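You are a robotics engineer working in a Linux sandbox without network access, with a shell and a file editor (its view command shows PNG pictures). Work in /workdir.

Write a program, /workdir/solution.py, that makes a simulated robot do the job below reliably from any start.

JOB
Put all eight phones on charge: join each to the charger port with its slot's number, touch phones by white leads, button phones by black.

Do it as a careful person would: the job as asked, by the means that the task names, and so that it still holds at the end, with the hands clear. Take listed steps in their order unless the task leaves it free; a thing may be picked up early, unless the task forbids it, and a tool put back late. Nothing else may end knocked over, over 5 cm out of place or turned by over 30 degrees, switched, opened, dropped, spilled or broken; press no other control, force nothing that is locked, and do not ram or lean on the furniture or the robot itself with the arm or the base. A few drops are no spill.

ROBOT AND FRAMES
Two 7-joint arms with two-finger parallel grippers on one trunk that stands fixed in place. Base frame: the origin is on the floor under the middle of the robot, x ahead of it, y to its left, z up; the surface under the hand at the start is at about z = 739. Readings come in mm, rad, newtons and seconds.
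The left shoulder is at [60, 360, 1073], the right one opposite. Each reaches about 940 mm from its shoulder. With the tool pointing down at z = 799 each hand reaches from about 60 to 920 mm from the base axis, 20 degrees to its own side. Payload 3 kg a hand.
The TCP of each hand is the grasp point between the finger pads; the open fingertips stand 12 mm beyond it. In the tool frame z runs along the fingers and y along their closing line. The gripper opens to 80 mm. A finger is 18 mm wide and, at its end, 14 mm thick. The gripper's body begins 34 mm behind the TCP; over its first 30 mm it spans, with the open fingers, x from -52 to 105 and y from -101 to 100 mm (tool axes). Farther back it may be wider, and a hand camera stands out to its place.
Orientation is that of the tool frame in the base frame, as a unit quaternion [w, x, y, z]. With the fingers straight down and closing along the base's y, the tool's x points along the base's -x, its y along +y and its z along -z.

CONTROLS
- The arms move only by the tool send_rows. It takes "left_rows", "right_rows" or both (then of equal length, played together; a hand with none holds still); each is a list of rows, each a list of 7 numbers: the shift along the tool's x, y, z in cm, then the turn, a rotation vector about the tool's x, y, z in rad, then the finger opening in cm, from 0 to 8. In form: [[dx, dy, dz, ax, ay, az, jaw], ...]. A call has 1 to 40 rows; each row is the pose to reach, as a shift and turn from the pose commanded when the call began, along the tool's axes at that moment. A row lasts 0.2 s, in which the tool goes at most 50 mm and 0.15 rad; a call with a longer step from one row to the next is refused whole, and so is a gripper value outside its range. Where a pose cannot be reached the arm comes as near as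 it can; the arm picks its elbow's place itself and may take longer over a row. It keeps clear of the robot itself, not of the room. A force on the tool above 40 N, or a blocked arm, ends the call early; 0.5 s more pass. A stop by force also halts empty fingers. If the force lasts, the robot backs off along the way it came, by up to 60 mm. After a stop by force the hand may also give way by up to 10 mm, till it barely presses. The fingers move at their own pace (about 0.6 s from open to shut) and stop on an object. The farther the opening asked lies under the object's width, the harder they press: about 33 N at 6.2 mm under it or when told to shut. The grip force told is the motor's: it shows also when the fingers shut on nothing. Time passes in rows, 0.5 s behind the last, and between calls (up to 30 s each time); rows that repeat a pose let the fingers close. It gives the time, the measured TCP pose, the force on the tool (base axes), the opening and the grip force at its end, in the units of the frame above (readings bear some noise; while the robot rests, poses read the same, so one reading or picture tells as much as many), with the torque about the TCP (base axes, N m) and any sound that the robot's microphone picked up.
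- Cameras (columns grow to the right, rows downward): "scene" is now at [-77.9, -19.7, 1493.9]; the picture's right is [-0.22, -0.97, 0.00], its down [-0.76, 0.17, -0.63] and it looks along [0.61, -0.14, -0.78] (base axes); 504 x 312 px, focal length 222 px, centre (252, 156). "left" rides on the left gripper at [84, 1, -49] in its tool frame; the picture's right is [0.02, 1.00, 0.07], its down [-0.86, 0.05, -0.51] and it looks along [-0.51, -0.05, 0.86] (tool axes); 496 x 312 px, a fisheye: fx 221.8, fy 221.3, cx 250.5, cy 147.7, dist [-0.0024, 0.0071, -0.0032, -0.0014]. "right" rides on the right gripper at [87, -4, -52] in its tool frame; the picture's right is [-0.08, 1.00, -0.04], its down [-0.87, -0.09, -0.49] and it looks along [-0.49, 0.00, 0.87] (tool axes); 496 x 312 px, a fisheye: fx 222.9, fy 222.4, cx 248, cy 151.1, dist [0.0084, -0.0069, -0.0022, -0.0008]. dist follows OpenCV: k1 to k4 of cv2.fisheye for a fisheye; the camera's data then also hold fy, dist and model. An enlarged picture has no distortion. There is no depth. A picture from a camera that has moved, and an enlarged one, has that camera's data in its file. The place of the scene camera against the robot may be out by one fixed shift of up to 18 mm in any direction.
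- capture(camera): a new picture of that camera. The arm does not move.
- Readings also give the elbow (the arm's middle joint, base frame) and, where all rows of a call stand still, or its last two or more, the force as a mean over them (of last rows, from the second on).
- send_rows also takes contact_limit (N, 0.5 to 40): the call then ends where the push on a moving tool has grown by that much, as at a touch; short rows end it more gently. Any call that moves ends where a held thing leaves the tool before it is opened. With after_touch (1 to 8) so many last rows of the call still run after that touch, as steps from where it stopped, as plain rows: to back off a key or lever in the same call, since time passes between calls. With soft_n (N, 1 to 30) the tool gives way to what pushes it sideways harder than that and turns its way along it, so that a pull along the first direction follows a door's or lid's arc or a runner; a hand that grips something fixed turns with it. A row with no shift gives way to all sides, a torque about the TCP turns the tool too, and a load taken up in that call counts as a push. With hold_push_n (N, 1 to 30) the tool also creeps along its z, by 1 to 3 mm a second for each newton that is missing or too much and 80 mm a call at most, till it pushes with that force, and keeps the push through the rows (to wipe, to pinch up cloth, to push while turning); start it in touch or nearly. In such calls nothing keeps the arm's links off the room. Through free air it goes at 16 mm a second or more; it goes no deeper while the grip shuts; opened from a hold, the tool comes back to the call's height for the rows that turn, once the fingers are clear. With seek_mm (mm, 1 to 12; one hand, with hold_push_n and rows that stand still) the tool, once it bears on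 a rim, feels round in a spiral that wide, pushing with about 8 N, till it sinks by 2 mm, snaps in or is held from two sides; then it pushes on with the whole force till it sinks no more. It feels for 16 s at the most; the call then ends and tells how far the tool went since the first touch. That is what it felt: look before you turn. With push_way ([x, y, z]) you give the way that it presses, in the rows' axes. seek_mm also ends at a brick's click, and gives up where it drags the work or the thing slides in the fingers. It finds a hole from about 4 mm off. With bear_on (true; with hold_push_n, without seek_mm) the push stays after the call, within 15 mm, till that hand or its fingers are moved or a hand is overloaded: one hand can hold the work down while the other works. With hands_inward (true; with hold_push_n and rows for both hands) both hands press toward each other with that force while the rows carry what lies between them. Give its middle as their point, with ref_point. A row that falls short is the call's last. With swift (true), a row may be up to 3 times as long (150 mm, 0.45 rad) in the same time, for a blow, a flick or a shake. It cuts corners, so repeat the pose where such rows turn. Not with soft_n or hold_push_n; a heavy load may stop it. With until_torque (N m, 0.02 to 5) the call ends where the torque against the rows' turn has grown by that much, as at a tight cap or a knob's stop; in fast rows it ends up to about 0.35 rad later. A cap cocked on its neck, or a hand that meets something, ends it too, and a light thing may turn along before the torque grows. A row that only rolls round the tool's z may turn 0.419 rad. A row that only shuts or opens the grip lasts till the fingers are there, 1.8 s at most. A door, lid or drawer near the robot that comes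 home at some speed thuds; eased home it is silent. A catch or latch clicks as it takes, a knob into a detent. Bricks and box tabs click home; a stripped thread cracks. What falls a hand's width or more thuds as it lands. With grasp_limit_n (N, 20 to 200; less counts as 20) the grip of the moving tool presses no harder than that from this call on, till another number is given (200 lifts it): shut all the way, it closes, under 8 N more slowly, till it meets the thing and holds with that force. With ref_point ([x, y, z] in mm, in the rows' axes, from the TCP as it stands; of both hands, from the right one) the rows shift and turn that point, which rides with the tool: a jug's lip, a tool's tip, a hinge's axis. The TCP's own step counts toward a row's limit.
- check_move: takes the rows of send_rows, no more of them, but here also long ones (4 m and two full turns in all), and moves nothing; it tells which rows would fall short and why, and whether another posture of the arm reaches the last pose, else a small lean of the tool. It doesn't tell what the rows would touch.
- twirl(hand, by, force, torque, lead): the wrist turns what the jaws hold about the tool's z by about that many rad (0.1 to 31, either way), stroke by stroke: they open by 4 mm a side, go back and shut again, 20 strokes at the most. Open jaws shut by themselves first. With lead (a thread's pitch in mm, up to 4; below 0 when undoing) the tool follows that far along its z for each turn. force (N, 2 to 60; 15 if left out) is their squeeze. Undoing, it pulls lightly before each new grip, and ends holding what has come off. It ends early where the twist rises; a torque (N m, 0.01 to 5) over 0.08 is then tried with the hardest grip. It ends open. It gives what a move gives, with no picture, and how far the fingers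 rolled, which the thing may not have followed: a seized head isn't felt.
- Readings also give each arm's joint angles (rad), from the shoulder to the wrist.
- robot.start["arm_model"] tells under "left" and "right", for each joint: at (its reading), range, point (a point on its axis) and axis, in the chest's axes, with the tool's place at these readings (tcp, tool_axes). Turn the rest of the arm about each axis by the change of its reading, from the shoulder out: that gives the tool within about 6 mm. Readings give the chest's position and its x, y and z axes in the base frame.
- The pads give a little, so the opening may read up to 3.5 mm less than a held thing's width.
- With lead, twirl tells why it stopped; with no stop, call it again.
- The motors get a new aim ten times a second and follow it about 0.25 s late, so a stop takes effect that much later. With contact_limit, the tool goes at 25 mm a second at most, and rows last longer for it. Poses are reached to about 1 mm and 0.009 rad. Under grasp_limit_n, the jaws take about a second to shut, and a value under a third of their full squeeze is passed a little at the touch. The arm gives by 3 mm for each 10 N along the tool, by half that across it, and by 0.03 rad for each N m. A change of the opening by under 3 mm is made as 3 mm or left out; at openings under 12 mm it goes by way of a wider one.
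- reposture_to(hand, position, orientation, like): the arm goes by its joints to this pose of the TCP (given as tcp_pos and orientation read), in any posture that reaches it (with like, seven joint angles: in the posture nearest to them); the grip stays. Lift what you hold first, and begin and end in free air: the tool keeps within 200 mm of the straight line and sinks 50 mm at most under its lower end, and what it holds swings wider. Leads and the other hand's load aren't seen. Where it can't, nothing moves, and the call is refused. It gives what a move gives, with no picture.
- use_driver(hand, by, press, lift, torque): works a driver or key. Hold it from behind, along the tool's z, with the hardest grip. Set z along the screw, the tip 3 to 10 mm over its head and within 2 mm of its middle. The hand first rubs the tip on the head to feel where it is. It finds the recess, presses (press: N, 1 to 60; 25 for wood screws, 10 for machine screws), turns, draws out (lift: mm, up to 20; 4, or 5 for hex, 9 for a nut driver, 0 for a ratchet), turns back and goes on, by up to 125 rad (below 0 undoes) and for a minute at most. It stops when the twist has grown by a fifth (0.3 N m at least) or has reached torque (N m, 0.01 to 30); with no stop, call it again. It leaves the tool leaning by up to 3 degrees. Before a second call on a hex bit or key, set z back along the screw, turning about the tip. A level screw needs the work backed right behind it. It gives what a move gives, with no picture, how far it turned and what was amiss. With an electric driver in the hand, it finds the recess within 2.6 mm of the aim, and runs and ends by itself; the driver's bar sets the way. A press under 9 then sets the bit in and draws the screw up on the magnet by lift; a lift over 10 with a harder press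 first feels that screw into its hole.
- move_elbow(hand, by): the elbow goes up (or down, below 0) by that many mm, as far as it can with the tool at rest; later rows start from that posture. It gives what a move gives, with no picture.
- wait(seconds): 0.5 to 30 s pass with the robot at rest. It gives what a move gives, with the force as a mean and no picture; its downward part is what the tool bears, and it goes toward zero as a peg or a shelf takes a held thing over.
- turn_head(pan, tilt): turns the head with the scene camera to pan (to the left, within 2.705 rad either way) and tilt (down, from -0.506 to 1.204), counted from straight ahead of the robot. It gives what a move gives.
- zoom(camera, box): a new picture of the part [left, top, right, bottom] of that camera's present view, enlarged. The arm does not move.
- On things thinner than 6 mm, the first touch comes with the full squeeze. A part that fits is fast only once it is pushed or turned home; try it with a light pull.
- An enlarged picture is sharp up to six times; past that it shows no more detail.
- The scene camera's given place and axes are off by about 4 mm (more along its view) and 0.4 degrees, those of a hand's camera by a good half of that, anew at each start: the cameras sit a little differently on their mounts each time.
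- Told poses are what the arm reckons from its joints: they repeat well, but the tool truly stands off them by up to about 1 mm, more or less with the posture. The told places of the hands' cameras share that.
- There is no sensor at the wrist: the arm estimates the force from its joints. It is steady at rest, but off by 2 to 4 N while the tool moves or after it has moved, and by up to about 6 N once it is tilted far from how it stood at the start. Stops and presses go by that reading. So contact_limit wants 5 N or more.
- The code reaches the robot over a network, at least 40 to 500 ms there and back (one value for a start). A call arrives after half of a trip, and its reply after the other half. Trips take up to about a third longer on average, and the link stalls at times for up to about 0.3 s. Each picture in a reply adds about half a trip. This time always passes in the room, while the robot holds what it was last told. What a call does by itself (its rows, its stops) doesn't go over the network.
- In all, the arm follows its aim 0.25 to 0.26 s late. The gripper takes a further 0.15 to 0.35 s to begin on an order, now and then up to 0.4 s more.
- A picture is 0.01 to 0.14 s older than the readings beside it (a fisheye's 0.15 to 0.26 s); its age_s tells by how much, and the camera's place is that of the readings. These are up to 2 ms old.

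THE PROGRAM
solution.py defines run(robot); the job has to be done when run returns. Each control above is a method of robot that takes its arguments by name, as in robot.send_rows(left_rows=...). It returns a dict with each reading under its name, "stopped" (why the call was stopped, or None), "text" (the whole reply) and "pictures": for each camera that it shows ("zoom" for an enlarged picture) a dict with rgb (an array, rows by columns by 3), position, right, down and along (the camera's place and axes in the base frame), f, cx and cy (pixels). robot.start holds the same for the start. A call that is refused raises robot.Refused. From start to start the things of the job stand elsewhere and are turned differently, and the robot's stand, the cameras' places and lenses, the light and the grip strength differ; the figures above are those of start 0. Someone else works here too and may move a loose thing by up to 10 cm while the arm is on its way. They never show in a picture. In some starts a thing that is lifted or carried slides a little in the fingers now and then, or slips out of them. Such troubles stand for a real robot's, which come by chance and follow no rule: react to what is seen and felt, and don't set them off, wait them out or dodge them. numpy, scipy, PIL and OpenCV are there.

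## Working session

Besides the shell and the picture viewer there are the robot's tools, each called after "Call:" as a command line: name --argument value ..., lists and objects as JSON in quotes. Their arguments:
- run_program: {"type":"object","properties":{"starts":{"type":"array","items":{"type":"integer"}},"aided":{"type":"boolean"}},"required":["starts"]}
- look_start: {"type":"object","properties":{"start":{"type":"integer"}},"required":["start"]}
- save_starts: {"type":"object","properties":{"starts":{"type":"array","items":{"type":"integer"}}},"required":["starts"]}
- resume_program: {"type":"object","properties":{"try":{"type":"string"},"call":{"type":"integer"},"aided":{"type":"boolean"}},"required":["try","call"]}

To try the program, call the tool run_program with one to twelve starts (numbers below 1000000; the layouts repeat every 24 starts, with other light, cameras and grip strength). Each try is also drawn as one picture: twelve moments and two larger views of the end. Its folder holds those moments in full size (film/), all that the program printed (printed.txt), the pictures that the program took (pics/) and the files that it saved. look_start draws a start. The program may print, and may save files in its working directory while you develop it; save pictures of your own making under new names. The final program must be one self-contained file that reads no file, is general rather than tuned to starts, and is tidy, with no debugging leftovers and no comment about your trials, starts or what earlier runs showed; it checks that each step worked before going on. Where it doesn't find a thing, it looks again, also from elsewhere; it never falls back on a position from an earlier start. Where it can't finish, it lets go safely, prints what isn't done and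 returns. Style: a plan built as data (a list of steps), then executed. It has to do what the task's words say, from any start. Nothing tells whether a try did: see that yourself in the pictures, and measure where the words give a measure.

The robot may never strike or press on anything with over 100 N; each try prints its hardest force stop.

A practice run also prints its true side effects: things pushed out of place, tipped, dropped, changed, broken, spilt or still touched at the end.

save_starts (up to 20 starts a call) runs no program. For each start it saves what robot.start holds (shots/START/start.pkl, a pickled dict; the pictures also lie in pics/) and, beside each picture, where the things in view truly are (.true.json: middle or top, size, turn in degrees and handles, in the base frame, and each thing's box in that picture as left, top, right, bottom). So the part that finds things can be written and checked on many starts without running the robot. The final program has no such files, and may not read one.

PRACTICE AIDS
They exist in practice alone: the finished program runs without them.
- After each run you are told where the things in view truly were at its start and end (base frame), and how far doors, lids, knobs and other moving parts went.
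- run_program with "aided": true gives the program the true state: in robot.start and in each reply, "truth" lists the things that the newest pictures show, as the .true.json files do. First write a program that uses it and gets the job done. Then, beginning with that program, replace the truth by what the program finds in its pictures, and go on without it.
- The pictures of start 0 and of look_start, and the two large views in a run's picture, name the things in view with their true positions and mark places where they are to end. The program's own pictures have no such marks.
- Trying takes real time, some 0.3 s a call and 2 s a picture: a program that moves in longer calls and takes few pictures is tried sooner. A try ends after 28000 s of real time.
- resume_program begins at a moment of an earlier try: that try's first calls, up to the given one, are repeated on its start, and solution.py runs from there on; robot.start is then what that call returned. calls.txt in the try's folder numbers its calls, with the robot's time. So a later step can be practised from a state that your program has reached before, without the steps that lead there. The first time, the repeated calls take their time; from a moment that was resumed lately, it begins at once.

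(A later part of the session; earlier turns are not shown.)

```bash
cd /workdir && cat parts/10_head.py parts/15_dev.py parts/20_model.py parts/30_kin.py
```

```text
"""Put eight phones on charge: each lead goes into its charger port, then into its phone.

Lengths are in mm. Places are given in the bench frame: its origin lies on the bench
under the middle of the charger's ports, x runs toward the rack, y to the left, z up.
"""
from dataclasses import dataclass, replace
from itertools import islice

import cv2
import numpy as np
from scipy.optimize import least_squares
from scipy.sparse.csgraph import dijkstra
from scipy.spatial.transform import Rotation

# ---------------------------------------------------------------- geometry

EX, EY, EZ = np.eye(3)
DOWN = np.diag([-1.0, 1.0, -1.0])


def vec(*values):
    return np.array(values, float)


def unit(v):
    return v / (np.linalg.norm(v, axis=-1, keepdims=True) + 1e-12)


def turn(rotvec):
    return Rotation.from_rotvec(rotvec).as_matrix()


def rotvec_of(matrix):
    return Rotation.from_matrix(matrix).as_rotvec()


def heading(angle):
    return np.stack([np.cos(angle), np.sin(angle), np.zeros_like(angle)], -1)


def bearing(way):
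    return np.arctan2(way[1], way[0])


def attitude(camera_side, lift):
    """Tool axes with the camera toward a heading, raised (or lowered) by an angle."""
    return turn(EZ * (camera_side - np.pi)) @ turn(EY * lift) @ DOWN


def plumb(tool):
    """The tool's axes, turned the shortest way till the fingers point down."""
    return turn(unit(np.cross(tool[:, 2], -EZ)) * np.arccos(np.clip(-tool[2, 2], -1, 1))) @ tool


def in_steps(poses, shift, twist):
    """The poses with others between them, at most that many mm and rad apart."""
    track = [poses[0]]
    for (start, was), (end, tool) in zip(poses, poses[1:]):
        change = rotvec_of(was.T @ tool)
        count = int(np.ceil(max(1, np.linalg.norm(end - start) / shift, np.linalg.norm(change) / twist)))
        track += [(start + (end - start) * share, was @ turn(change * share))
                  for share in np.arange(1, count + 1) / count]
    return track


def shifted(pose, shift):
    return pose[0] + shift, pose[1]


def raised(pose, height):
    return shifted(pose, height * EZ)


def nested(outer, inner):
    return outer[0] + outer[1] @ inner[0], outer[1] @ inner[1]


def relative(pose, outer):
    return (pose[0] - outer[0]) @ outer[1], outer[1].T @ pose[1]


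def holding(pose, held):
    """The tool's pose that gives a held thing this pose."""
    tool = pose[1] @ held[1].T
    return pose[0] - tool @ held[0], tool


def wrapped(angle):
    return (angle + np.pi) % (2 * np.pi) - np.pi


def grid(*axes):
    return np.stack(np.meshgrid(*axes, indexing="ij"), -1).astype(float)


def span(half, step):
    count = int(round(half / step))
    return np.arange(-count, count + 1) * float(step)


def ring(corners):
    return np.stack([corners, np.roll(corners, -1, 0)], 1)


def oblong(depth, width):
    corners = [(1, 1), (1, 0), (1, -1), (0, -1), (-1, -1), (-1, 0), (-1, 1), (0, 1)]
    return ring(np.array([(x * depth / 2, y * width / 2, 0) for x, y in corners]))


def circle(diameter):
    return ring(heading(np.arange(12) * np.pi / 6) * diameter / 2)


def box(low, high):
    """An obstacle is a row of its middle, its half sides and the radius by which it is padded."""
    return np.r_[np.add(low, high) / 2, np.subtract(high, low) / 2, 0]


def ball(middle, radius):
    return np.r_[middle, 0, 0, 0, radius]


def gap(centres, radii, obstacles):
    """Smallest distance of each set of spheres (..., n, 3) from the obstacles."""
    gaps = [np.linalg.norm((np.abs(centres - row[:3]) - row[3:6]).clip(0), axis=-1) - row[6] for row in obstacles]
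    return (np.min(gaps, 0) - radii).min(-1)


class Setback(Exception):
    """A step did not work; it may be tried again."""


import pickle, time  # dev
np.set_printoptions(precision=2, suppress=True, linewidth=200)  # dev
LOG = []  # dev
CALLS = [0, 0.0]  # dev
def note(*a):  # dev
    LOG.append(f"[{CALLS[0]} {CALLS[1]:.0f}s] " + " ".join(f"{x:.2f}" if isinstance(x, (float, np.floating)) else str(x) for x in a))  # dev
    if CALLS[0]: open("log.txt", "w").write("\n".join(LOG) + "\n")  # dev
    elif 'STEP' not in LOG[-1]: print(LOG[-1])  # dev
def keep(name, thing):  # dev
    if CALLS[0]: pickle.dump([{k: v for k, v in t.__dict__.items() if k != "blurred"} if isinstance(t, View) else t for t in thing] if isinstance(thing, tuple) else thing, open(f"{name}.pkl", "wb"))  # dev
class Counting:  # dev
    def __init__(self, robot): self._r = robot  # dev
    def __getattr__(self, n):  # dev
        v = getattr(self._r, n)  # dev
        if n in ("start", "Refused"): return v  # dev
        def f(**k):  # dev
            CALLS[0] += 1  # dev
            try: r = v(**k)  # dev
            except self._r.Refused as e: note("REFUSED", n, str(e)[:150]); raise  # dev
            CALLS[1] = r.get("clock", CALLS[1])  # dev
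            with open("trace.pkl", "ab") as out: pickle.dump((CALLS[0], n, k, {a: b for a, b in r.items() if a != "pictures"}), out)  # dev
            for p in (r.get("pictures") or {}).values(): p["call"] = CALLS[0]  # dev
            if r.get("stopped") and "contact_limit" not in k: note("STOPPED", n, r["stopped"])  # dev
            if r.get("heard") and r["heard"] != "snap": note("HEARD", n, r["heard"])  # dev
            return r  # dev
        return f  # dev
RESUME = None  # dev
def snapshot(job, index):  # dev
    start = {k: v for k, v in job.robot.start.items() if k not in ("truth", "text")}  # dev
    start["pictures"] = {n: dict(p, rgb=p["rgb"].shape) for n, p in start["pictures"].items()}  # dev
    keep(f"state{CALLS[0]}", dict(index=index, start=start, job={k: v for k, v in job.__dict__.items() if k not in ("robot", "arms", "left", "right", "lane")},  # dev
         arms={a.name: {k: v for k, v in a.__dict__.items() if k not in ("robot", "other", "reply", "linkage", "random", "lens")} for a in job.arms}))  # dev
def dev_start(robot):  # dev
    robot = Counting(robot)  # dev
    if not RESUME: return robot, Job(robot), 0  # dev
    import base64  # dev
    state, now = pickle.loads(base64.b64decode(RESUME[1])), robot.start  # dev
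    for p in state["start"]["pictures"].values(): p["rgb"] = np.zeros(p["rgb"], np.uint8)  # dev
    robot.start = state["start"]  # dev
    job = Job(robot)  # dev
    job.__dict__.update(state["job"])  # dev
    CALLS[:] = RESUME[0], now["clock"]  # dev
    for a in job.arms:  # dev
        a.__dict__.update(state["arms"][a.name])  # dev
        a.reply = now if "left_tcp_pos" in now else robot.wait(seconds=0.5)  # dev
        a.set_frame(a.frame)  # dev
        a.jaw = min(a.opening, 80)  # dev
    return robot, job, state["index"]  # dev
# ---------------------------------------------------------------- the equipment

BENCH_HEIGHT = 739.0
BENCH_TOP = np.array([[-180, -458], [308, 450]], float)
CHARGER_TOP = 30.0
PORTS = {n: vec(0, 135 - 30 * n, CHARGER_TOP) for n in range(1, 9)}
SOCKETS = {n: vec(164, 220 - 88 * n, 161) if n <= 4 else vec(92, 572 - 88 * n, 127)
           for n in range(1, 9)}

CHARGER = [box((-31, -128, 0), (25, 128, 30)), box((-14, -152, 0), (12, 152, 7))]
RACK = box((53, -179, 0), (199, 179, 55))
PHONES = [box((84, -158, 0), (100, 158, 127)), box((157, -170, 0), (171, 170, 161))]
MAINS_CORD = box((20, -8, 0), (310, 8, 12))
FIXTURES = [*CHARGER, RACK, *PHONES,
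            box((294, -2000, 0), (900, 2000, 2000)),    # wall
            box((265, -50, 180), (900, 50, 300)),       # wall outlet
            box((-200, 448, 0), (900, 2000, 25)),       # the neighbour's mat
            box((150, 500, 0), (900, 2000, 330)),       # the neighbour's board
            box((-400, -2000, 0), (900, -540, 90))]     # things on the next table
WITH_CORDS = [*FIXTURES, box((-40, -130, 0), (60, 130, 130)), box((30, -160, 0), (190, 160, 230))]

BODY, SLEEVE, CORD = 24.0, 8.0, 365.0
BODY_ROUND = 1.3


@dataclass(eq=False)
class Kind:
    """A kind of plug. Its frame lies where the pin leaves the body, with x toward the tip."""
    width: float
    thick: float
    pin_width: float
    pin_thick: float
    pin_round: float
    pin: float
    rim: np.ndarray


CHARGER_PLUG = Kind(16, 9, 12, 4.5, 0, 9, np.vstack([oblong(5.6, 13.2), oblong(7, 14.6)]))
PHONE_PLUGS = {"white": Kind(12.5, 7, 8.3, 2.6, 0, 6, np.vstack([oblong(3.4, 9), oblong(5.2, 10.8)])),
               "black": Kind(9.5, 9, 3.3, 3.3, 1.65, 14, np.vstack([circle(4.4), circle(6.2)]))}
COLOURS = {n: "white" if n <= 4 else "black" for n in SOCKETS}
LANDMARKS = ([(place, CHARGER_PLUG.rim) for place in PORTS.values()]
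             + [(place, PHONE_PLUGS[COLOURS[n]].rim) for n, place in SOCKETS.items()])


@dataclass(eq=False)
class Plug:
    """A plug that lies on the bench."""
    kind: Kind
    colour: str
    place: np.ndarray
    yaw: float
    likeness: float = 1.0
    pitch: float = 0.0
    roll: float = 0.0

    @property
    def pose(self):
        return self.place, turn(EZ * self.yaw) @ turn(EY * self.pitch) @ turn(EX * self.roll)

    @property
    def on_edge(self):
        return not self.kind.pin_round and abs(np.sin(self.roll)) > 0.75

    def at(self, ahead):
        return self.place + ahead * heading(self.yaw)


# ---------------------------------------------------------------- the arm's shape and reach

def hand_spheres():
    """Rows of x, y, z, radius in the tool frame that cover the gripper, opened for a plug."""
    body = [(x, y, z, 5) for y in np.linspace(-97, 97, 17)
            for x, z in ((-14, -39), (14, -39), (-21, -62), (21, -62), (-20, -115), (20, -115))]
    back_box = [(-50, y, z, 2) for y in (-16, 0, 16) for z in (-53, -70, -86)]
    camera = [(93, 0, -63, 20), (68, 0, -78, 9), (48, 0, -88, 9)]
    wrist = [(0, 0, z, 50) for z in (-135, -170, -207, -240)] + [(0, -62, -138, 30)]
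    fingers = [(x, side * y, z, 2) for side in (-1, 1) for x in (-7, 7)
               for y, z in ((10, 10), (23, 10), (23, -6), (35, -24))]
    return np.array(fingers + body + back_box + camera + wrist, float)


HAND = hand_spheres()


def placed(spheres, position, axes):
    return position[..., None, :] + spheres[:, :3] @ np.swapaxes(axes, -1, -2)


def hand_gap(pose, obstacles):
    return gap(placed(HAND, *pose), HAND[:, 3], obstacles)


class Linkage:
    """Forward and inverse kinematics of one arm, for many postures at once."""

    LINK_RADII = vec(70, 70, 62, 62, 62, 62, 58, 58, 36, 36, 52, 52)

    def __init__(self, model, chest, frame):
        origin, axes = frame
        self.zero = np.array(model["at"])
        self.low, self.high = np.array(model["range"]).T
        self.points = (np.array(model["point"]) + chest - origin) @ axes
        self.axes = unit(np.array(model["axis"]) @ axes)
        self.tcp = (np.array(model["tcp"]) + chest - origin) @ axes
        self.tool = axes.T @ np.array(model["tool_axes"]).T
        self.cross = [np.cross(np.eye(3), axis) for axis in self.axes]

    def forward(self, q):
        """TCP, tool axes, joint places and joint axes of the postures q (n, 7)."""
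        rot, shift = np.tile(np.eye(3), (len(q), 1, 1)), np.zeros((len(q), 3))
        points, axes = [], []
        for i, cross in enumerate(self.cross):
            points.append(rot @ self.points[i] + shift)
            axes.append(rot @ self.axes[i])
            angle = (q[:, i] - self.zero[i])[:, None, None]
            rot = rot @ (np.eye(3) + np.sin(angle) * cross + (1 - np.cos(angle)) * (cross @ cross))
            shift = points[-1] - rot @ self.points[i]
        return rot @ self.tcp + shift, rot @ self.tool, np.stack(points, 1), np.stack(axes, 1)

    def pose(self, q):
        return tuple(part[0] for part in self.forward(q[None])[:2])

    def inverse(self, q, position, tool=None, steps=15, ease=0.0):
        """Postures near q that reach the pose, and which of them do.

        Without tool axes only the place counts; ease draws the joints off their ends.
        """
        weight = 0.0 if tool is None else 0.3
        for step in range(steps):
            tcp, now, points, axes = self.forward(q)
            twist = 0 * tcp if tool is None else rotvec_of(tool @ np.swapaxes(now, 1, 2))
            error = np.hstack([(position - tcp) / 1000, twist * weight])
            jac_t = np.concatenate([np.cross(axes, tcp[:, None] - points) / 1000, axes * weight], 2)
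            jac = np.swapaxes(jac_t, 1, 2)
            drift = np.exp(8 * (self.low - q)) - np.exp(8 * (q - self.high))
            drift *= (ease if step < steps - 6 else 0) / (np.abs(drift).max(1, keepdims=True) + 0.03)
            rest = error[..., None] - jac @ drift[..., None]
            change = drift + (jac_t @ np.linalg.solve(jac @ jac_t + 1e-5 * np.eye(6), rest))[..., 0]
            change /= np.maximum(1, np.abs(change).max(1, keepdims=True) / 0.3)
            q = np.clip(q + change, self.low + 0.01, self.high - 0.01)
        return q, np.linalg.norm(error, axis=1) < 3e-4

    def strain(self, q):
        return (np.exp(6 * (self.low - q)) + np.exp(6 * (q - self.high))).sum(-1)

    def link_centres(self, points, axes):
        """Centres of the spheres that cover the arm from the shoulder to the wrist."""
        shoulder, elbow, wrist = points[:, 1], points[:, 3], points[:, 5]
        fore = axes[:, 4] * np.sign(np.sum(axes[:, 4] * (wrist - elbow), 1, keepdims=True))
        side = axes[:, 5]
        return np.stack([
            shoulder + 60 * axes[:, 1], shoulder - 60 * axes[:, 1],
            0.6 * shoulder + 0.4 * points[:, 2], 0.3 * shoulder + 0.7 * points[:, 2],
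            elbow + 50 * axes[:, 3], elbow - 50 * axes[:, 3],
            wrist - 290 * fore, wrist - 220 * fore,
            wrist - 150 * fore + 70 * side, wrist - 80 * fore + 85 * side,
            wrist + 78 * side, wrist], 1)
```

```bash
cd /workdir && cat parts/40_view.py parts/50_arm.py
```

```text
# ---------------------------------------------------------------- pictures

def sample(image, pixels):
    """The image's values between its pixels, for columns and rows (..., 2)."""
    flat = pixels.reshape(-1, 2).astype(np.float32)
    padded = np.resize(flat, (-(-len(flat) // 1024), 1024, 2))
    values = cv2.remap(image, padded, None, cv2.INTER_LINEAR, borderMode=cv2.BORDER_REPLICATE)
    return values.reshape(-1, *image.shape[2:])[:len(flat)].reshape(pixels.shape[:-1] + image.shape[2:])


class View:
    """An undistorted picture whose camera is placed in a given frame."""

    def __init__(self, picture, frame, mount_error=np.zeros(6)):
        origin, axes = frame
        told = np.column_stack([picture["right"], picture["down"], picture["along"]])
        self.picture = picture
        self.axes = axes.T @ told @ turn(mount_error[3:])
        self.place = (picture["position"] + told @ mount_error[:3] - origin) @ axes
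        self.focal = picture["f"]
        self.middle = vec(picture["cx"], picture["cy"]) - 0.5
        self.size = vec(*picture["rgb"].shape[1::-1])
        self.blurred = {}

    def pixels(self, points):
        seen = (points - self.place) @ self.axes
        return self.middle + self.focal * seen[..., :2] / np.maximum(seen[..., 2:], 1)

    def shows(self, points, border=1):
        pixels = self.pixels(points)
        return ((pixels >= border) & (pixels <= self.size - 1 - border)).all(-1)

    def scale(self, point):
        """Pixels to a mm at a point."""
        return self.focal / np.linalg.norm(point - self.place)

    def at_pixels(self, pixels, blur):
        if blur not in self.blurred:
            self.blurred[blur] = cv2.GaussianBlur(self.picture["rgb"].astype(np.float32), (0, 0), blur)
        return sample(self.blurred[blur], pixels)

    def colours(self, points):
        return self.at_pixels(self.pixels(points), 0.7)

    def edge_fit(self, edges, blur):
        """From 0 to 1: how plainly the colour changes across each edge (..., 2, 3)."""
        blur = 1.5 ** round(np.log(np.clip(blur, 1, 12)) / np.log(1.5))
        ends = self.pixels(edges)
        run = ends[..., 1:, :] - ends[..., :1, :]
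        across = unit(run[..., ::-1] * (1, -1)) * blur
        along = ends[..., :1, :] + run * vec(0.125, 0.375, 0.625, 0.875)[:, None]
        sides = [np.sqrt(self.at_pixels(along + way * across, blur)) for way in (-1, 1)]
        step = np.linalg.norm((sides[0] - sides[1]).mean(-2), axis=-1)
        return step / (step + 1.5)

    def nearest_steps(self, edges):
        """For each edge: the pixel near its middle where the colour steps, and the way across, by its worth."""
        ends = self.pixels(edges)
        run = ends[:, 1] - ends[:, 0]
        across, offsets = unit(run[:, ::-1] * (1, -1)), span(5, 0.25)
        along = ends[:, :1] + run[:, None] * np.linspace(0.05, 0.95, 16)[:, None]
        profiles = self.at_pixels(along[:, None] + offsets[:, None, None] * across[:, None, None], 0.7).mean(2)
        steps = np.linalg.norm(profiles[:, 8:] - profiles[:, :-8], axis=-1)
        peak = (steps - 0.6 * steps.max(1, keepdims=True)).clip(0) + 1e-9
        strength = np.ptp(steps, axis=1) * np.linalg.norm(run, axis=1).clip(0, 30) / 30
        worth = strength / np.hypot(strength, 20) * self.shows(edges.mean(1), 6)
        return ends.mean(1) + across * (peak @ offsets[4:-4] / peak.sum(1))[:, None], across * worth[:, None]


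def fit_outline(views, outline, limits, reach):
    """The values within their limits whose outline lies best on the views' edges, and how well.

    outline maps a view and values (n, k) to edges (n, m, 2, 3); reach tells how many mm it may be off.
    """
    random = np.random.default_rng(0)
    tries = random.uniform(-1, 1, (500 * len(limits), len(limits)))
    centre = outline(views[0], tries[:1] * 0).mean((0, 1, 2))
    for width in np.geomspace(max(reach / 12, 0.3), 0.04, 4 * len(limits)):
        scores = np.mean([view.edge_fit(outline(view, tries * limits), width * view.scale(centre)).mean(1)
                          for view in views], 0)
        best = tries[np.argsort(0.01 * np.sum(tries ** 2, 1) - scores)[:20]]
        base, one, another = best[random.integers(20, size=(3, 250))]
        jitter = random.normal(0, width / reach, base.shape)
        tries = np.vstack([best, np.clip(base + 0.6 * (one - another) + jitter, -1, 1)])

    def misses(shares, steps):
        middles = [view.pixels(outline(view, shares[None] * limits)[0]).mean(1) for view in views]
        return np.concatenate([*(((middle - pixel) * across).sum(1)
                                 for middle, (pixel, across) in zip(middles, steps)), 0.5 * shares])

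    shares = best[0]
    for _ in range(3):
        steps = [view.nearest_steps(outline(view, shares[None] * limits)[0]) for view in views]
        shares = least_squares(misses, shares, args=(steps,), bounds=(-1.5, 1.5), loss="cauchy", f_scale=0.5).x
    return shares * limits, scores.max()


def charger_pattern(step):
    """The charger's top from above: white, with dark ports and numbers, on a darker bench."""
    x, y = np.moveaxis(grid(span(42, step), span(150, step)), -1, 0)
    off_port = np.where(np.abs(y) < 120, np.abs(y % 30 - 15), 99)
    pattern = np.where((np.abs(x + 3) < 27) & (np.abs(y) < 127), 1.0, 0.25)
    pattern[(np.abs(x) < 3) & (off_port < 6.5)] = 0.1
    pattern[(np.abs(x + 18) < 9) & (off_port < 4.5)] = 0.4
    return cv2.GaussianBlur(pattern.astype(np.float32), (0, 0), 0.8)


def match_charger(view, around, reach, yaws, rises, step):
    """Likeness, and the bench frame within the view's frame, of the best match."""
    pattern = charger_pattern(step)
    plane = grid(span(reach[0] + 42, step), span(reach[1] + 150, step), [CHARGER_TOP])[:, :, 0]
    best = (-1.0, None)
    for yaw in yaws:
        axes = turn(EZ * yaw)
        for rise in rises:
            points = plane @ axes.T + around + rise * EZ
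            whiteness = view.colours(points).min(-1)
            likeness = cv2.matchTemplate(whiteness, pattern, cv2.TM_CCOEFF_NORMED)
            i, j = np.unravel_index(likeness.argmax(), likeness.shape)
            top = points[i + pattern.shape[0] // 2, j + pattern.shape[1] // 2]
            if likeness[i, j] > best[0] and view.shows(top):
                best = (float(likeness[i, j]), (top - CHARGER_TOP * EZ, axes))
    return best


# ---------------------------------------------------------------- moving an arm

BASE = (np.zeros(3), np.eye(3))
PARKED = vec(-0.75, -0.45, 0, 2.25, 0, 1.35, 0)


def rest_of_robot(own, other, frame):
    """What one arm keeps out of: trunk, head, the arms' bases and the parked other arm."""
    origin, axes = frame
    trunk = [(-150, 0, z, 35) for z in range(800, 1500, 60)] + [(-105, 0, 1490, 70)]
    balls = [ball((vec(*place) - origin) @ axes, radius) for *place, radius in trunk]
    balls += [ball(linkage.points[0] - drop * EZ, 105) for linkage in (own, other) for drop in range(0, 321, 80)]
    tcp, _, points, joint_axes = other.forward(PARKED[None])
    links = other.link_centres(points, joint_axes)[0]
    balls += [ball(shoulder + 60 * EZ, 165) for shoulder in links[:2]] + [ball(tcp[0] + 70 * EZ, 170)]
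    return balls + [ball(centre, radius + 45) for centre, radius in zip(links, Linkage.LINK_RADII)]


def distinct(postures, costs, apart, most):
    """Indices of the cheapest postures that differ from each other."""
    kept, open_costs = [], costs.copy()
    while len(kept) < most and np.isfinite(open_costs).any():
        kept.append(open_costs.argmin())
        open_costs[np.abs(postures - postures[kept[-1]]).max(1) < apart] = np.inf
    return kept


@dataclass
class Way:
    """A hand's poses: an exact path in to where it takes hold, then free air, then an exact path."""
    opening: list
    through: list
    ending: list


class Arm:
    """One arm with its camera, commanded in its own estimate of the bench frame."""

    def __init__(self, robot, name):
        self.robot, self.name = robot, name
        self.side = 1 if name == "left" else -1
        self.other = None
        self.reply = robot.start
        self.jaw = 80.0
        self.heard = ""
        self.mount_error = np.zeros(6)
        self.random = np.random.default_rng(0)
        self.set_frame(BASE)
        self.lens = robot.start["pictures"][name]
        camera = View(self.lens, BASE)
        self.lens_place = (camera.place - self.position) @ self.tool
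        self.lens_axes = self.tool.T @ camera.axes

    def set_frame(self, frame):
        start = self.robot.start
        chest = vec(*start["chest position"])
        self.frame = frame
        self.linkage = Linkage(start["arm_model"][self.name], chest, frame)
        self.position, self.tool = self.measured()
        other = Linkage(start["arm_model"]["right" if self.side > 0 else "left"], chest, frame)
        self.body = rest_of_robot(self.linkage, other, frame)

    def reading(self, what):
        return np.array(self.reply[f"{self.name}_{what}"], float)

    def measured(self):
        origin, axes = self.frame
        tool = Rotation.from_quat(np.roll(self.reading("orientation"), -1)).as_matrix()
        return (self.reading("tcp_pos") - origin) @ axes, axes.T @ tool

    @property
    def joints(self):
        return self.reading("joint angles")

    @property
    def opening(self):
        return float(self.reading("grip_width"))

    @property
    def force(self):
        return self.reading("contact_force") @ self.frame[1]

    @property
    def camera_place(self):
        return self.position + self.tool @ self.lens_place

    def look(self, point, radius):
        """An enlarged view of the surroundings of a point."""
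        seen = ((point - self.position) @ self.tool - self.lens_place) @ self.lens_axes
        off_axis = np.arctan2(np.hypot(*seen[:2]), seen[2])
        pixel = vec(self.lens["cx"], self.lens["cy"]) + self.lens["f"] * off_axis * unit(seen[:2])
        half = self.lens["f"] * np.arctan(radius / np.linalg.norm(seen))
        size = vec(*self.lens["rgb"].shape[1::-1])
        box = np.r_[np.clip(pixel - half, 0, size - 30), np.clip(pixel + half, 30, size)]
        reply = self.robot.zoom(camera=self.name, box=[int(round(v)) for v in box])
        return View(reply["pictures"]["zoom"], self.frame, self.mount_error)

    def rows(self, poses):
        rows, twist = [], np.zeros(3)
        for place, tool in poses:
            least = rotvec_of(self.tool.T @ tool)
            twist = min(least, least - 2 * np.pi * unit(least), key=lambda way: np.linalg.norm(way - twist))
            rows.append([*(place - self.position) @ self.tool / 10, *twist, self.jaw / 10])
        return {f"{self.name}_rows": np.array(rows).tolist()}

    def follow(self, poses, pace=20.0, jaw=None, rest=0, **options):
        """Go straight from pose to pose, at so many mm a row; False if stopped on the way."""
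        self.jaw = self.jaw if jaw is None else jaw
        track = in_steps([(self.position, self.tool), *poses], pace, 0.11)[1:]
        track += track[-1:] * rest
        for first in range(0, len(track), 24):
            part = track[first:first + 24]
            self.reply = self.robot.send_rows(**self.rows(part), **options)
            self.heard += self.reply.get("heard", "")
            if self.reply["stopped"] or "out of reach" in self.reply["text"]:
                if not self.reply["stopped"]: note("SHORT", self.reply["text"][:200], self.joints)  # dev
                self.position, self.tool = self.measured()
                return False
            self.position, self.tool = part[-1]
        return True

    def glide(self, *places, **options):
        return self.follow([(place, self.tool) for place in places or [self.position]], **options)

    def swing(self, q):
        """Go by the joints to a posture; False if refused or stopped."""
        position, tool = self.linkage.pose(q)
        origin, axes = self.frame
        quaternion = np.roll(Rotation.from_matrix(axes @ tool).as_quat(), 1)
        try:
            self.reply = self.robot.reposture_to(
                hand=self.name, position=(origin + axes @ position).tolist(),
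                orientation=quaternion.tolist(), like=q.tolist())
        except self.robot.Refused:
            note("  from", self.name, self.joints, "to", q, position)  # dev
            self.reply = {**self.reply, "stopped": None}
            return False
        self.heard += self.reply.get("heard", "")
        self.position, self.tool = self.measured() if self.reply["stopped"] else (position, tool)
        return not self.reply["stopped"]

    def spheres(self, q):
        tcp, tool, points, axes = self.linkage.forward(q)
        centres = np.concatenate([self.linkage.link_centres(points, axes), placed(HAND, tcp, tool)], 1)
        return centres, np.r_[Linkage.LINK_RADII, HAND[:, 3]]

    def bulk(self):
        """The arm as it stands, as obstacles for the other one."""
        centres, radii = self.spheres(self.joints[None])
        balls = [ball(centre, radius + 8) for centre, radius in zip(centres[0], radii) if radius > 15]
        gripper = [vec(0, y, -70) for y in (-72, -24, 24, 72)] + [vec(0, 0, -25)]
        return balls + [ball(self.position + self.tool @ place, 40) for place in gripper]

    def room(self, q, obstacles):
        """For each posture, its gap to the bench, the obstacles and the robot with its other arm parked."""
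        centres, radii = self.spheres(q)
        padded = radii + 10 * (np.arange(len(radii)) < len(Linkage.LINK_RADII))
        gaps = [gap(centres, padded, obstacles), (centres[..., 2] - padded).min(1) + 3]
        centres, radii = centres[:, radii > 15], radii[radii > 15]
        from_shoulder = np.linalg.norm(centres[:, None, 8:] - centres[:, :2, None], axis=-1)
        gaps += [(from_shoulder - radii[8:]).min((1, 2)) - 93, gap(centres[:, 4:], radii[4:], self.body)]
        return np.min(gaps, 0)

    def strains(self, q, track, obstacles=FIXTURES, least_room=0):
        """How hard rows along the track would be from each posture; endless if they would fail."""
        worst = np.zeros(len(q))
        for pose in track if len(q) else ():
            was, (q, good) = q, self.linkage.inverse(q, *pose, 6)
            good &= (np.abs(q - was).max(1) < 0.7) & (self.room(q, obstacles) > least_room)
            worst = np.maximum(worst, np.where(good, self.linkage.strain(q), np.inf))
            if np.isinf(worst).all():
                break
        return worst

    def postures(self, poses, obstacles=FIXTURES):
        """Postures at the first pose from which rows lead on through the rest, the handiest first."""
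        linkage, track = self.linkage, in_steps(poses, 40, 0.25)
        if min(hand_gap(pose, obstacles) for pose in track) <= 0:
            return np.zeros((0, 7))
        seeds = np.vstack([self.joints, self.joints + self.random.normal(0, 0.7, (24, 7)),
                           self.random.uniform(linkage.low, linkage.high, (70, 7))]).clip(linkage.low, linkage.high)
        q = np.vstack([q[good] for q, good in (linkage.inverse(seeds, *track[0], 35, ease) for ease in (0, 0.1))])
        costs = 8 * self.strains(q, track, obstacles) + np.linalg.norm(q - self.joints, axis=1)
        return q[distinct(q, costs, 0.25, 20)]

    def plans(self, way, last=None):
        """Chains of postures from where the way's opening begins to where its ending does, and their costs."""
        linkage = self.linkage
        if not len(self.postures(way.opening[-1:])):
            return np.zeros((0, 1, 7)), vec()
        last = self.postures(way.ending) if last is None else last[None]
        chains, costs = last[:, None], self.strains(last, in_steps(way.ending, 40, 0.25), least_room=-6)
        stations = in_steps([way.opening[0], *way.through, way.ending[0]], 125, 0.55)[:-1]
        for index, (place, tool) in list(enumerate(stations))[::-1]:
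            if not len(chains):
                break
            parents = np.arange(240) % len(chains)
            wild = self.random.uniform(0, 1, (2, 240, 1)) * (np.arange(240) >= len(chains))[:, None]
            chains, costs = chains[parents], costs[parents]
            jitter = wild[0] * self.random.normal(0, 0.5, (240, 7))
            tilts = wild[1] * self.random.normal(0, 0.25 * (index > 0), (240, 3))
            q, good = linkage.inverse(chains[:, 0] + jitter, place, turn(tilts) @ tool, 11)
            step = np.abs(q - chains[:, 0]).max(1)
            room = np.minimum(self.room(q, FIXTURES), self.room((q + chains[:, 0]) / 2, FIXTURES))
            tolls = (0.05 * (linkage.strain(q) + step ** 2) + 0.3 * np.linalg.norm(tilts, axis=1)
                     + 0.002 * (25 - room).clip(0))
            costs = np.where(good & (step < 0.9) & (room > 0), costs + tolls, np.inf)
            kept = distinct(q, costs, 0.3, 40)
            chains, costs = np.concatenate([q[kept, None], chains[kept]], 1), costs[kept]
        costs = costs + self.strains(chains[:, 0], in_steps(way.opening, 40, 0.25))
        kept = distinct(chains[:, 0], costs, 0.1, 30)
        return chains[kept], costs[kept]

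    def onward(self, through, ending):
        """A chain of postures from here through free air to where the ending begins; empty if there is none."""
        chains, _ = self.plans(Way(ending, through[::-1], [(self.position, self.tool)]), self.joints)
        return list(chains[0][-2::-1]) if len(chains) else []

    def route(self, goal, obstacles, margin):
        """A few postures that lead to the goal, found on a roadmap of raised postures between."""
        linkage, random = self.linkage, self.random
        ends = np.array([self.joints, goal])
        tips, end_room = linkage.forward(ends)[0], self.room(ends, obstacles)
        share = random.uniform(-0.3, 1.3, (70, 1)).clip(0, 1)
        wild = random.uniform(0, 1, (70, 1)) ** 2
        places = tips[0] + share * (tips[1] - tips[0]) + wild * random.normal(0, 100, (70, 3))
        places[:, 2] = random.uniform(places[:, 2].clip(0, 420), 480)
        nodes = ends[0] + share * (ends[1] - ends[0]) + wild * random.normal(0, 0.7, (70, 7))
        nodes = linkage.inverse(nodes.clip(linkage.low, linkage.high), places, None, 16, 0.05)[0]
        nodes = np.vstack([ends, nodes[self.room(nodes, obstacles) > margin]])

        def passable(start, end):
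            q = np.linspace(start, end, 3 + int(np.abs(end - start).max() / 0.06))
            tcp, tool = linkage.forward(q)[:2]
            needed = (end_room - 3 + 0.1 * np.linalg.norm(tcp[:, None] - tips, axis=-1)).min(1)
            stray = np.linalg.norm(tcp[:, None] - np.linspace(tcp[0], tcp[-1], 20), axis=-1).min(1)
            return (stray.max() < 130 and tool[:, 2, 2].max() < 0
                    and tcp[:, 2].min() > tcp[[0, -1], 2].min() - 30
                    and (self.room(q, obstacles) >= np.minimum(needed, margin)).all())

        tolls = 0.25 + 2 * linkage.strain(nodes)
        lengths = np.linalg.norm(nodes[:, None] - nodes, axis=-1) + tolls + tolls[:, None]
        while True:
            toward_goal = dijkstra(lengths, indices=1, return_predecessors=True)[1]
            way = [0]
            while way[-1] != 1:
                if toward_goal[way[-1]] < 0:
                    return None
                way.append(toward_goal[way[-1]])
            shut = [(i, j) for i, j in zip(way, way[1:]) if not passable(nodes[i], nodes[j])]
            if not shut:
                return nodes[way[1:]]
            for i, j in shut:
                lengths[i, j] = lengths[j, i] = 0

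    def edge_over(self, q, obstacles):
        """Go by rows to where a posture has the tool, if that way is free."""
        pose = self.linkage.pose(q)
        passed = [self.joints[None]]
        for step in in_steps([(self.position, self.tool), pose], 20, 0.11):
            passed.append(self.linkage.inverse(passed[-1], *step, 6)[0])
        room = self.room(np.vstack(passed), obstacles)
        note("edge_over", room.min(), room[[0, -1]], passed[-1][0] - q)  # dev
        return room.min() > min(10, room[0] - 3, room[-1] - 3) and self.follow([pose])

    def can_follow(self, poses, least_room=-6):
        poses = [(self.position, self.tool), *poses]
        if np.isinf(self.strains(self.joints[None], in_steps(poses, 40, 0.25), least_room=least_room)[0]):
            return False
        reply = self.robot.check_move(**self.rows(in_steps(poses, 1000, 0.6)[1:41]))
        if "every row" not in reply["text"]: note("CANNOT", reply["text"])  # dev
        return "fall short" not in reply["text"]

    def travel(self, goals, obstacles=WITH_CORDS):
        """Go through free air to one of the postures."""
        obstacles = obstacles + self.other.bulk()
        for goal in goals[:3]:
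            for margin in (20, 20, 12, 5):
                stops = self.route(goal, obstacles, margin)
                if stops is None:
                    note("no route", margin, self.joints, goal)  # dev
                    continue
                if all(self.swing(q) or not self.reply["stopped"] and self.edge_over(q, obstacles) for q in stops):
                    return True
                if self.reply["stopped"]:
                    raise Setback(f"the {self.name} arm met something on its way")
        return False

    def park(self):
        if np.abs(self.joints - PARKED).max() > 0.2 and not self.travel([PARKED] * 2):
            raise Setback(f"the {self.name} arm finds no way back")

    def set_out(self, way, chains, costs):
        """Go to the beginning of a way; returns the chain of postures that leads on from there, if any."""
        costs = costs + np.linalg.norm(chains[:, 0] - self.joints, axis=1) / 10
        for chain in chains[distinct(chains[:, 0], costs, 0.4, 3)]:
            if self.travel(chain[:1]) and self.can_follow(way.opening[1:]):
                return list(chain)
        return []


def best_plans(choices):
    """Of some arms with a way each, those that have plans, with these; an easy one ends the search."""
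    found = []
    for arm, way in choices:
        chains, costs = arm.plans(way)
        note("plans", arm.name, costs[:3])  # dev
        if len(costs):
            found.append((arm, way, chains, costs))
            if costs[0] < 0.4 + 0.1 * len(found):
                break
    return sorted(found, key=lambda plan: plan[3][0])


def begin(arm, way):
    """Go to the beginning of a way; returns the chain of postures that leads on from there."""
    for plan in best_plans([(arm, way)] * 3):
        chain = arm.set_out(*plan[1:])
        if chain:
            return chain
    raise Setback(f"the {arm.name} hand finds no way for the plug")
```

```bash
cd /workdir && cat parts/60_station.py parts/65_chart.py
```

```text
# ---------------------------------------------------------------- finding the station

def find_station(robot, arms):
    """Find the charger with the head's camera, turning the head if need be."""
    pan, tilt = robot.start["head pan, tilt"]
    size = vec(*robot.start["pictures"]["scene"]["rgb"].shape[1::-1])
    box = np.r_[size // 4, 3 * size // 4].astype(int).tolist()
    for aside, lower in ((0, 0), (0.4, 0), (-0.4, 0), (0, 0.25), (0, -0.25), (0.8, 0), (-0.8, 0)):
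        if aside or lower:
            robot.turn_head(pan=pan + aside, tilt=min(tilt + lower, 1.2))
        view = View(robot.zoom(camera="scene", box=box)["pictures"]["zoom"], BASE)
        likeness, frame = match_charger(view, vec(500, -50, BENCH_HEIGHT), (220, 450),
                                        np.radians(span(24, 3)), [0], 3)
        if likeness > 0.65:
            for arm in arms:
                arm.set_frame(frame)
            return
    raise Setback("the charger is nowhere to be seen")


def find_rim(view, place, rim, reach, rise=0.0):
    """Where the mouth of a port or socket shows near its place, and how plainly."""
    shift, score = fit_outline([view], lambda view, shifts: place + rim + shifts[:, None, None],
                               vec(reach, reach, rise), reach)
    return place + shift, score


def sight_station(arm):
    """Pictures of the ports and sockets with the hand turned several ways."""
    stands = [(vec(20, 0, 290), attitude(np.pi, 0.2)), (vec(60, 0, 260), attitude(np.pi, 0)),
              (vec(110, 0, 270), attitude(arm.side * 1.9, 0.3)),
              (vec(110, 0, 270), attitude(-arm.side * 1.9, 0.3)),
              (vec(30, 0, 250), attitude(np.pi, -0.6))]
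    sights = [(CHARGER_TOP * EZ, 130), (vec(128, 88, 144), 85), (vec(128, -88, 144), 85)]
    likeness, pictures = 0.0, []
    arm.other.park()
    for stand in stands:
        if not arm.travel(arm.postures([stand]), FIXTURES):
            continue
        if likeness < 0.65:
            likeness, frame = match_charger(arm.look(CHARGER_TOP * EZ, 190), 0 * EZ, (50, 50),
                                            np.radians(span(4, 0.5)), span(21, 3), 2)
            arm.set_frame(nested(arm.frame, frame) if likeness >= 0.65 else arm.frame)
        else:
            pictures += [arm.look(middle, radius).picture for middle, radius in sights
                         if unit(arm.camera_place - middle)[2] > 0.55]
    return pictures


def fit_station(arms, pictures, reach):
    """Fit the bench frame and the seats of the hands' cameras to the ports and sockets.

    Returns the places of the sockets and the usual miss.
    """
    first_frame, sightings = arms[-1].frame, []
    for hand, arm in enumerate(arms):
        for picture in pictures[hand]:
            view = View(picture, arm.frame, arm.mount_error)
            for index, (place, rim) in enumerate(LANDMARKS):
                if view.shows(place, 25) and unit(view.place - place)[2] > 0.55:
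                    found, score = find_rim(view, place, rim, reach)
                    if score > 0.4:
                        sightings.append((hand, picture, index, view.pixels(found), view.scale(found)))
        if sum(sighting[0] == hand for sighting in sightings) < 12:
            raise Setback(f"the {arm.name} hand sees too little of the station")

    def misfit(values):
        frame = nested(first_frame, (values[:3], turn(EZ * values[3] / 300)))
        mount_errors = values[4:16].reshape(2, 6) / (1, 1, 1, 300, 300, 300)
        places = np.array([place for place, _ in LANDMARKS])
        places[8:] = places[8:] @ turn(EZ * values[16] / 300) + values[17:]
        misses = [(View(picture, frame, mount_errors[hand]).pixels(places[index]) - pixel) / scale
                  for hand, picture, index, pixel, scale in sightings]
        doubts = values[4:] * np.r_[([0.25] * 3 + [0.5] * 3) * 2, [0.8] * 4]
        return np.r_[np.ravel(misses), doubts], frame, mount_errors, places

    best = least_squares(lambda values: misfit(values)[0], np.zeros(20), loss="soft_l1", f_scale=0.3)
    misses, frame, mount_errors, places = misfit(best.x)
    for arm, arm.mount_error in zip(arms, mount_errors):
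        arm.set_frame(frame)
    note("calibrated", len(sightings), np.median(np.abs(misses)), (np.abs(misses) > 1.5).sum(), best.x, frame[0], rotvec_of(frame[1])[2])  # dev
    return dict(zip(SOCKETS, places[8:])), np.median(np.abs(misses))


def calibrate(arms):
    """Settle the bench frame with the hands' cameras; returns the places of the sockets."""
    pictures = [sight_station(arm) for arm in arms]
    fit_station(arms, pictures, 9)
    sockets, miss = fit_station(arms, pictures, 3)
    if miss > 0.7:
        raise Setback("the pictures of the station do not agree")
    return sockets


# ---------------------------------------------------------------- finding the leads

MAP = grid(np.arange(-230, 330), np.arange(-520, 520), [4])[:, :, 0]
OVER_LANE, OVER_SIDE, OVER_BACK = vec(0, 215, 390), vec(110, 230, 390), vec(185, 90, 410)


def hidden(points, eye, boxes):
    """Which points have one of the boxes between them and the eye."""
    result = np.zeros(points.shape[:-1], bool)
    for row in boxes:
        ends = [(row[:3] + way * (row[3:6] + 2) - points) / (eye - points + 1e-6) for way in (-1, 1)]
        result |= np.minimum(*ends).max(-1).clip(0) < np.maximum(*ends).min(-1)
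    return result


def plug_pattern(kind, on_edge):
    """Points on and around a lying plug, and how much of each it covers."""
    width, pin_width = (kind.thick + 1, kind.pin_thick + 1) if on_edge else (kind.width, kind.pin_width)
    points = grid(np.arange(-46, 23), span(14, 1), [0]).reshape(-1, 3)
    x, y = points[:, 0], np.abs(points[:, 1])
    half = np.select([x > kind.pin, x > 0, x >= -BODY, x >= -BODY - SLEEVE],
                     [-9, pin_width / 2, width / 2 + 0.3, 2.8], 1.7)
    cover = cv2.GaussianBlur(np.clip(half - y + 0.5, 0, 1).reshape(69, 29), (0, 0), 0.9).ravel()
    near = (x < kind.pin + 8) & (y < np.where(x < -BODY - SLEEVE, 7, width / 2 + 5))
    return points[near], cover[near]


class Chart:
    """The bench from above, a pixel to the mm, with the leads that stand out from it."""

    def __init__(self, views):
        image, total = np.zeros(MAP.shape), np.zeros(MAP.shape[:2])
        for view in views:
            pixels = view.pixels(MAP)
            weight = np.clip(np.minimum(pixels, view.size - 1 - pixels).min(-1) / 30, 0, 1)
            weight *= (view.focal / 500) ** 4
            image += view.at_pixels(pixels, 0.7) * weight[..., None]
            total += weight
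        eye = views[0].place
        self.side = int(np.sign(eye[1]))
        screens = [*CHARGER, RACK, *PHONES + ball((BODY + SLEEVE) * EZ, 0), MAINS_CORD]
        self.seen = (total > 0) & ~hidden(MAP, eye, screens)
        self.seen &= MAP[..., 1] * self.side > np.where(MAP[..., 0] < -30, -110, -40)
        self.bench = self.seen & ((MAP[..., :2] > BENCH_TOP[0]) & (MAP[..., :2] < BENCH_TOP[1])).all(-1)
        self.image = image / (total[..., None] + 1e-9)
        red, green, blue = np.moveaxis(np.log(self.image + 8), -1, 0)
        self.bright = self.standing_out((green + blue) / 2)
        self.dark = self.standing_out(-red)
        self.grey = self.standing_out(blue - red)
        self.cords = {"white": self.bright.clip(0, 1),
                      "black": np.sqrt(self.dark.clip(0) * (self.grey + 0.03).clip(0))}
        covered = (self.bright > 0.45) | (self.grey * (self.dark.clip(0) + 0.3) > 0.08)
        self.clutter = np.float32(covered & self.bench)
        self.chargers, self.ends = [], []

    def standing_out(self, layer):
        """A layer less the bare bench around each point."""
        usual = np.median(layer[self.bench])
        coded = np.where(self.bench, np.clip(128 + 110 * (layer - usual), 0, 255),
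                         255 * (MAP.sum(-1) % 2))
        ground = (cv2.medianBlur(coded.astype(np.uint8), 51) - 127.5) / 110 + usual
        return ((layer - ground) * self.seen).astype(np.float32)

    @staticmethod
    def read(layer, points):
        return sample(layer, (points - MAP[0, 0])[..., 1::-1])

    def plug_near(self, spot, kind, colour, on_edge):
        """The plug of that kind which matches best around a spot."""
        layer = self.bright if colour == "white" else self.grey
        points, cover = plug_pattern(kind, on_edge)
        points = points + BODY / 2 * EX
        yaw = 0.0
        for shifts, turns, stride in ((grid(span(21, 3), span(2, 2), [0]), span(180, 10), 3),
                                      (grid(span(2, 1), span(1.5, 0.75), [0]), span(8, 2), 1)):
            shifts, yaws = shifts.reshape(-1, 3), yaw + np.radians(turns)
            across = np.swapaxes(turn(yaws[:, None] * EZ), 1, 2)
            values = self.read(layer, spot + (shifts[:, None] + points[::stride]) @ across[:, None])
            values = values.clip(-0.05)
            likeness = (unit(values - values.mean(-1, keepdims=True))
                        @ unit(cover[::stride] - cover[::stride].mean()))
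            i, j = np.unravel_index(likeness.argmax(), likeness.shape)
            spot, yaw = spot + shifts[j] @ across[i], yaws[i]
        place = vec(*spot[:2], kind.thick / 2) + BODY / 2 * heading(yaw)
        return Plug(kind, colour, place, yaw, likeness[i, j])

    def likely_plugs(self, colour):
        """What looks like loose plugs of one colour."""
        layer, faintest = (self.bright, 0.4) if colour == "white" else (self.grey, 0.1)
        disc = cv2.getStructuringElement(cv2.MORPH_ELLIPSE, (7, 7))
        thick = cv2.GaussianBlur(cv2.morphologyEx(layer * self.bench, cv2.MORPH_OPEN, disc), (0, 0), 6)
        peaks = (thick == cv2.dilate(thick, np.ones((9, 9)))) & (thick > faintest / 2)
        found = [self.plug_near(spot, kind, colour, on_edge)
                 for spot in MAP[peaks][np.argsort(-thick[peaks])[:40]]
                 for kind in (CHARGER_PLUG, PHONE_PLUGS[colour]) for on_edge in (False, True)]
        kept = []
        for plug in sorted(found, key=lambda plug: -plug.likeness):
            tail = plug.at(np.arange(-45, -10)[:, None])
            is_white = np.median(self.read(self.bright, tail)) > 0.45
            apart = [np.linalg.norm(plug.at(-BODY / 2) - other.at(-BODY / 2)) for other in kept]
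            whole = self.read(np.float32(self.seen), plug.at(vec(3, -12, -27)[:, None])).min() > 0.5
            if plug.likeness > 0.72 and whole and is_white == (colour == "white") and min(apart, default=99) > 10:
                kept.append(plug)
        return kept

    def trace(self, plug, end=None):
        """The cord from a plug on, in steps of 4 mm, and how plainly it shows (up to an end plug)."""
        layer, in_sight = self.cords[plug.colour], np.float32(self.bench)
        full = np.median(self.read(layer, plug.at(-BODY - SLEEVE - np.arange(8)[:, None]))) + 1e-3
        tracks, angles, scores = plug.at(-BODY - SLEEVE)[None, None], vec(plug.yaw + np.pi), vec(0)
        bends, last_bends, arrivals = span(0.45, 0.05), vec(0), []
        for step in range(1, int(CORD / 4) + 5):
            tried = angles[:, None] + bends
            points, aside = tracks[:, -1:] + 4 * heading(tried), 4 * heading(tried + np.pi / 2)
            on, left, right = (np.minimum(self.read(layer, points + way * aside) / full, 1.1)
                               for way in (0, 1, -1))
            gain = np.where(self.read(in_sight, points) > 0.5, on - 0.4 * np.minimum(left, right), 0.55)
            totals = scores[:, None] + gain - 2 * bends ** 2 - 12 * (bends - last_bends[:, None]) ** 2
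            if end:
                to_go = np.linalg.norm(points - end.at(-BODY - SLEEVE), axis=-1)
                totals -= 0.3 * (to_go - max(CORD + 8 - 4 * step, 5)).clip(0)
            order = np.argsort(-totals, axis=None)[:4000]
            cells = np.rint(np.dstack([points[..., :2] / 2.5, tried / 0.2])).reshape(-1, 3)[order]
            order = order[np.sort(np.unique(cells @ (1e6, 1e3, 1), return_index=True)[1])[:700]]
            i, j = np.unravel_index(order, totals.shape)
            tracks = np.concatenate([tracks[i], points[i, j, None]], 1)
            angles, scores, last_bends = tried[i, j], totals[i, j], bends[j]
            if end and abs(4 * step - CORD) < 20:
                there = (to_go[i, j] < 5) & (np.cos(angles - end.yaw) > 0.8)
                arrivals += list(zip(tracks[there], scores[there] / step))
        return max(arrivals, key=lambda arrival: arrival[1], default=(tracks[0], 0.0))

    def cord(self, plug):
        """Points along a plug and its cord."""
        return np.vstack([plug.at(vec(5, -5, -15, -25)[:, None]), self.trace(plug)[0]])

    def partner(self, plug):
        """The end that the cord from a charger plug leads to, if it shows."""
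        scores = {end: self.trace(plug, end)[1] for end in self.ends}
        note("partners", plug.place[:2].round(), [round(float(t), 2) for t in scores.values()])  # dev
        return max((end for end in scores if scores[end] > 0.7), key=scores.get, default=None)

    def littered(self, centre, yaw, along, across, but=()):
        """How many square mm of leads lie in two strips beside a line, but for one given cord."""
        points = grid(np.arange(*along), np.r_[np.arange(*across), -np.arange(*across)], [0])
        points = centre + points.reshape(-1, 3) @ turn(EZ * yaw).T
        points = points[self.read(self.clutter, points) > 0.5]
        if len(but) and len(points):
            points = points[np.linalg.norm((points[:, None] - but)[..., :2], axis=-1).min(1) > 11]
        return len(points)


def survey(arms, side, stand, colour):
    """Chart one side of the bench with its plugs of one colour, by that side's arm if it reaches the stand."""
    pose = stand * (1, side, 1), attitude(side * np.pi / 2, 0.2)
    tiles = [(50, 200, 340), (-75, 90, 165), (-75, 340, 165), (180, 340, 165), (200, 120, 165)]
    for arm in sorted(arms, key=lambda arm: arm.side != side):
        goals = arm.postures([pose], WITH_CORDS)
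        if len(goals):
            arm.other.park()
        if arm.travel(goals):
            chart = Chart([arm.look(vec(x, side * y, 0), radius) for x, y, radius in tiles])
            cv2.imwrite(f"chart{'RLL'[side + 1]}{CALLS[0]:04d}.png", chart.image[::-1, ::-1, ::-1].astype(np.uint8))  # dev
            for likely in chart.likely_plugs(colour)[:6]:
                plug, score = recognise([arm.look(likely.at(-10), 60)], likely, vec(5, 3, 0, 1.57, 0.2, 0.12))
                if plug.likeness + score > 1.25:
                    (chart.chargers if plug.kind is CHARGER_PLUG else chart.ends).append(replace(plug, pitch=0.0))
            note("plugs", [(p.kind.width, *p.place[:2].round().astype(int).tolist(), round(np.degrees(p.yaw)), round(np.degrees(p.roll)), round(float(p.likeness), 2)) for p in chart.chargers + chart.ends])  # dev
            return chart
    return None
```

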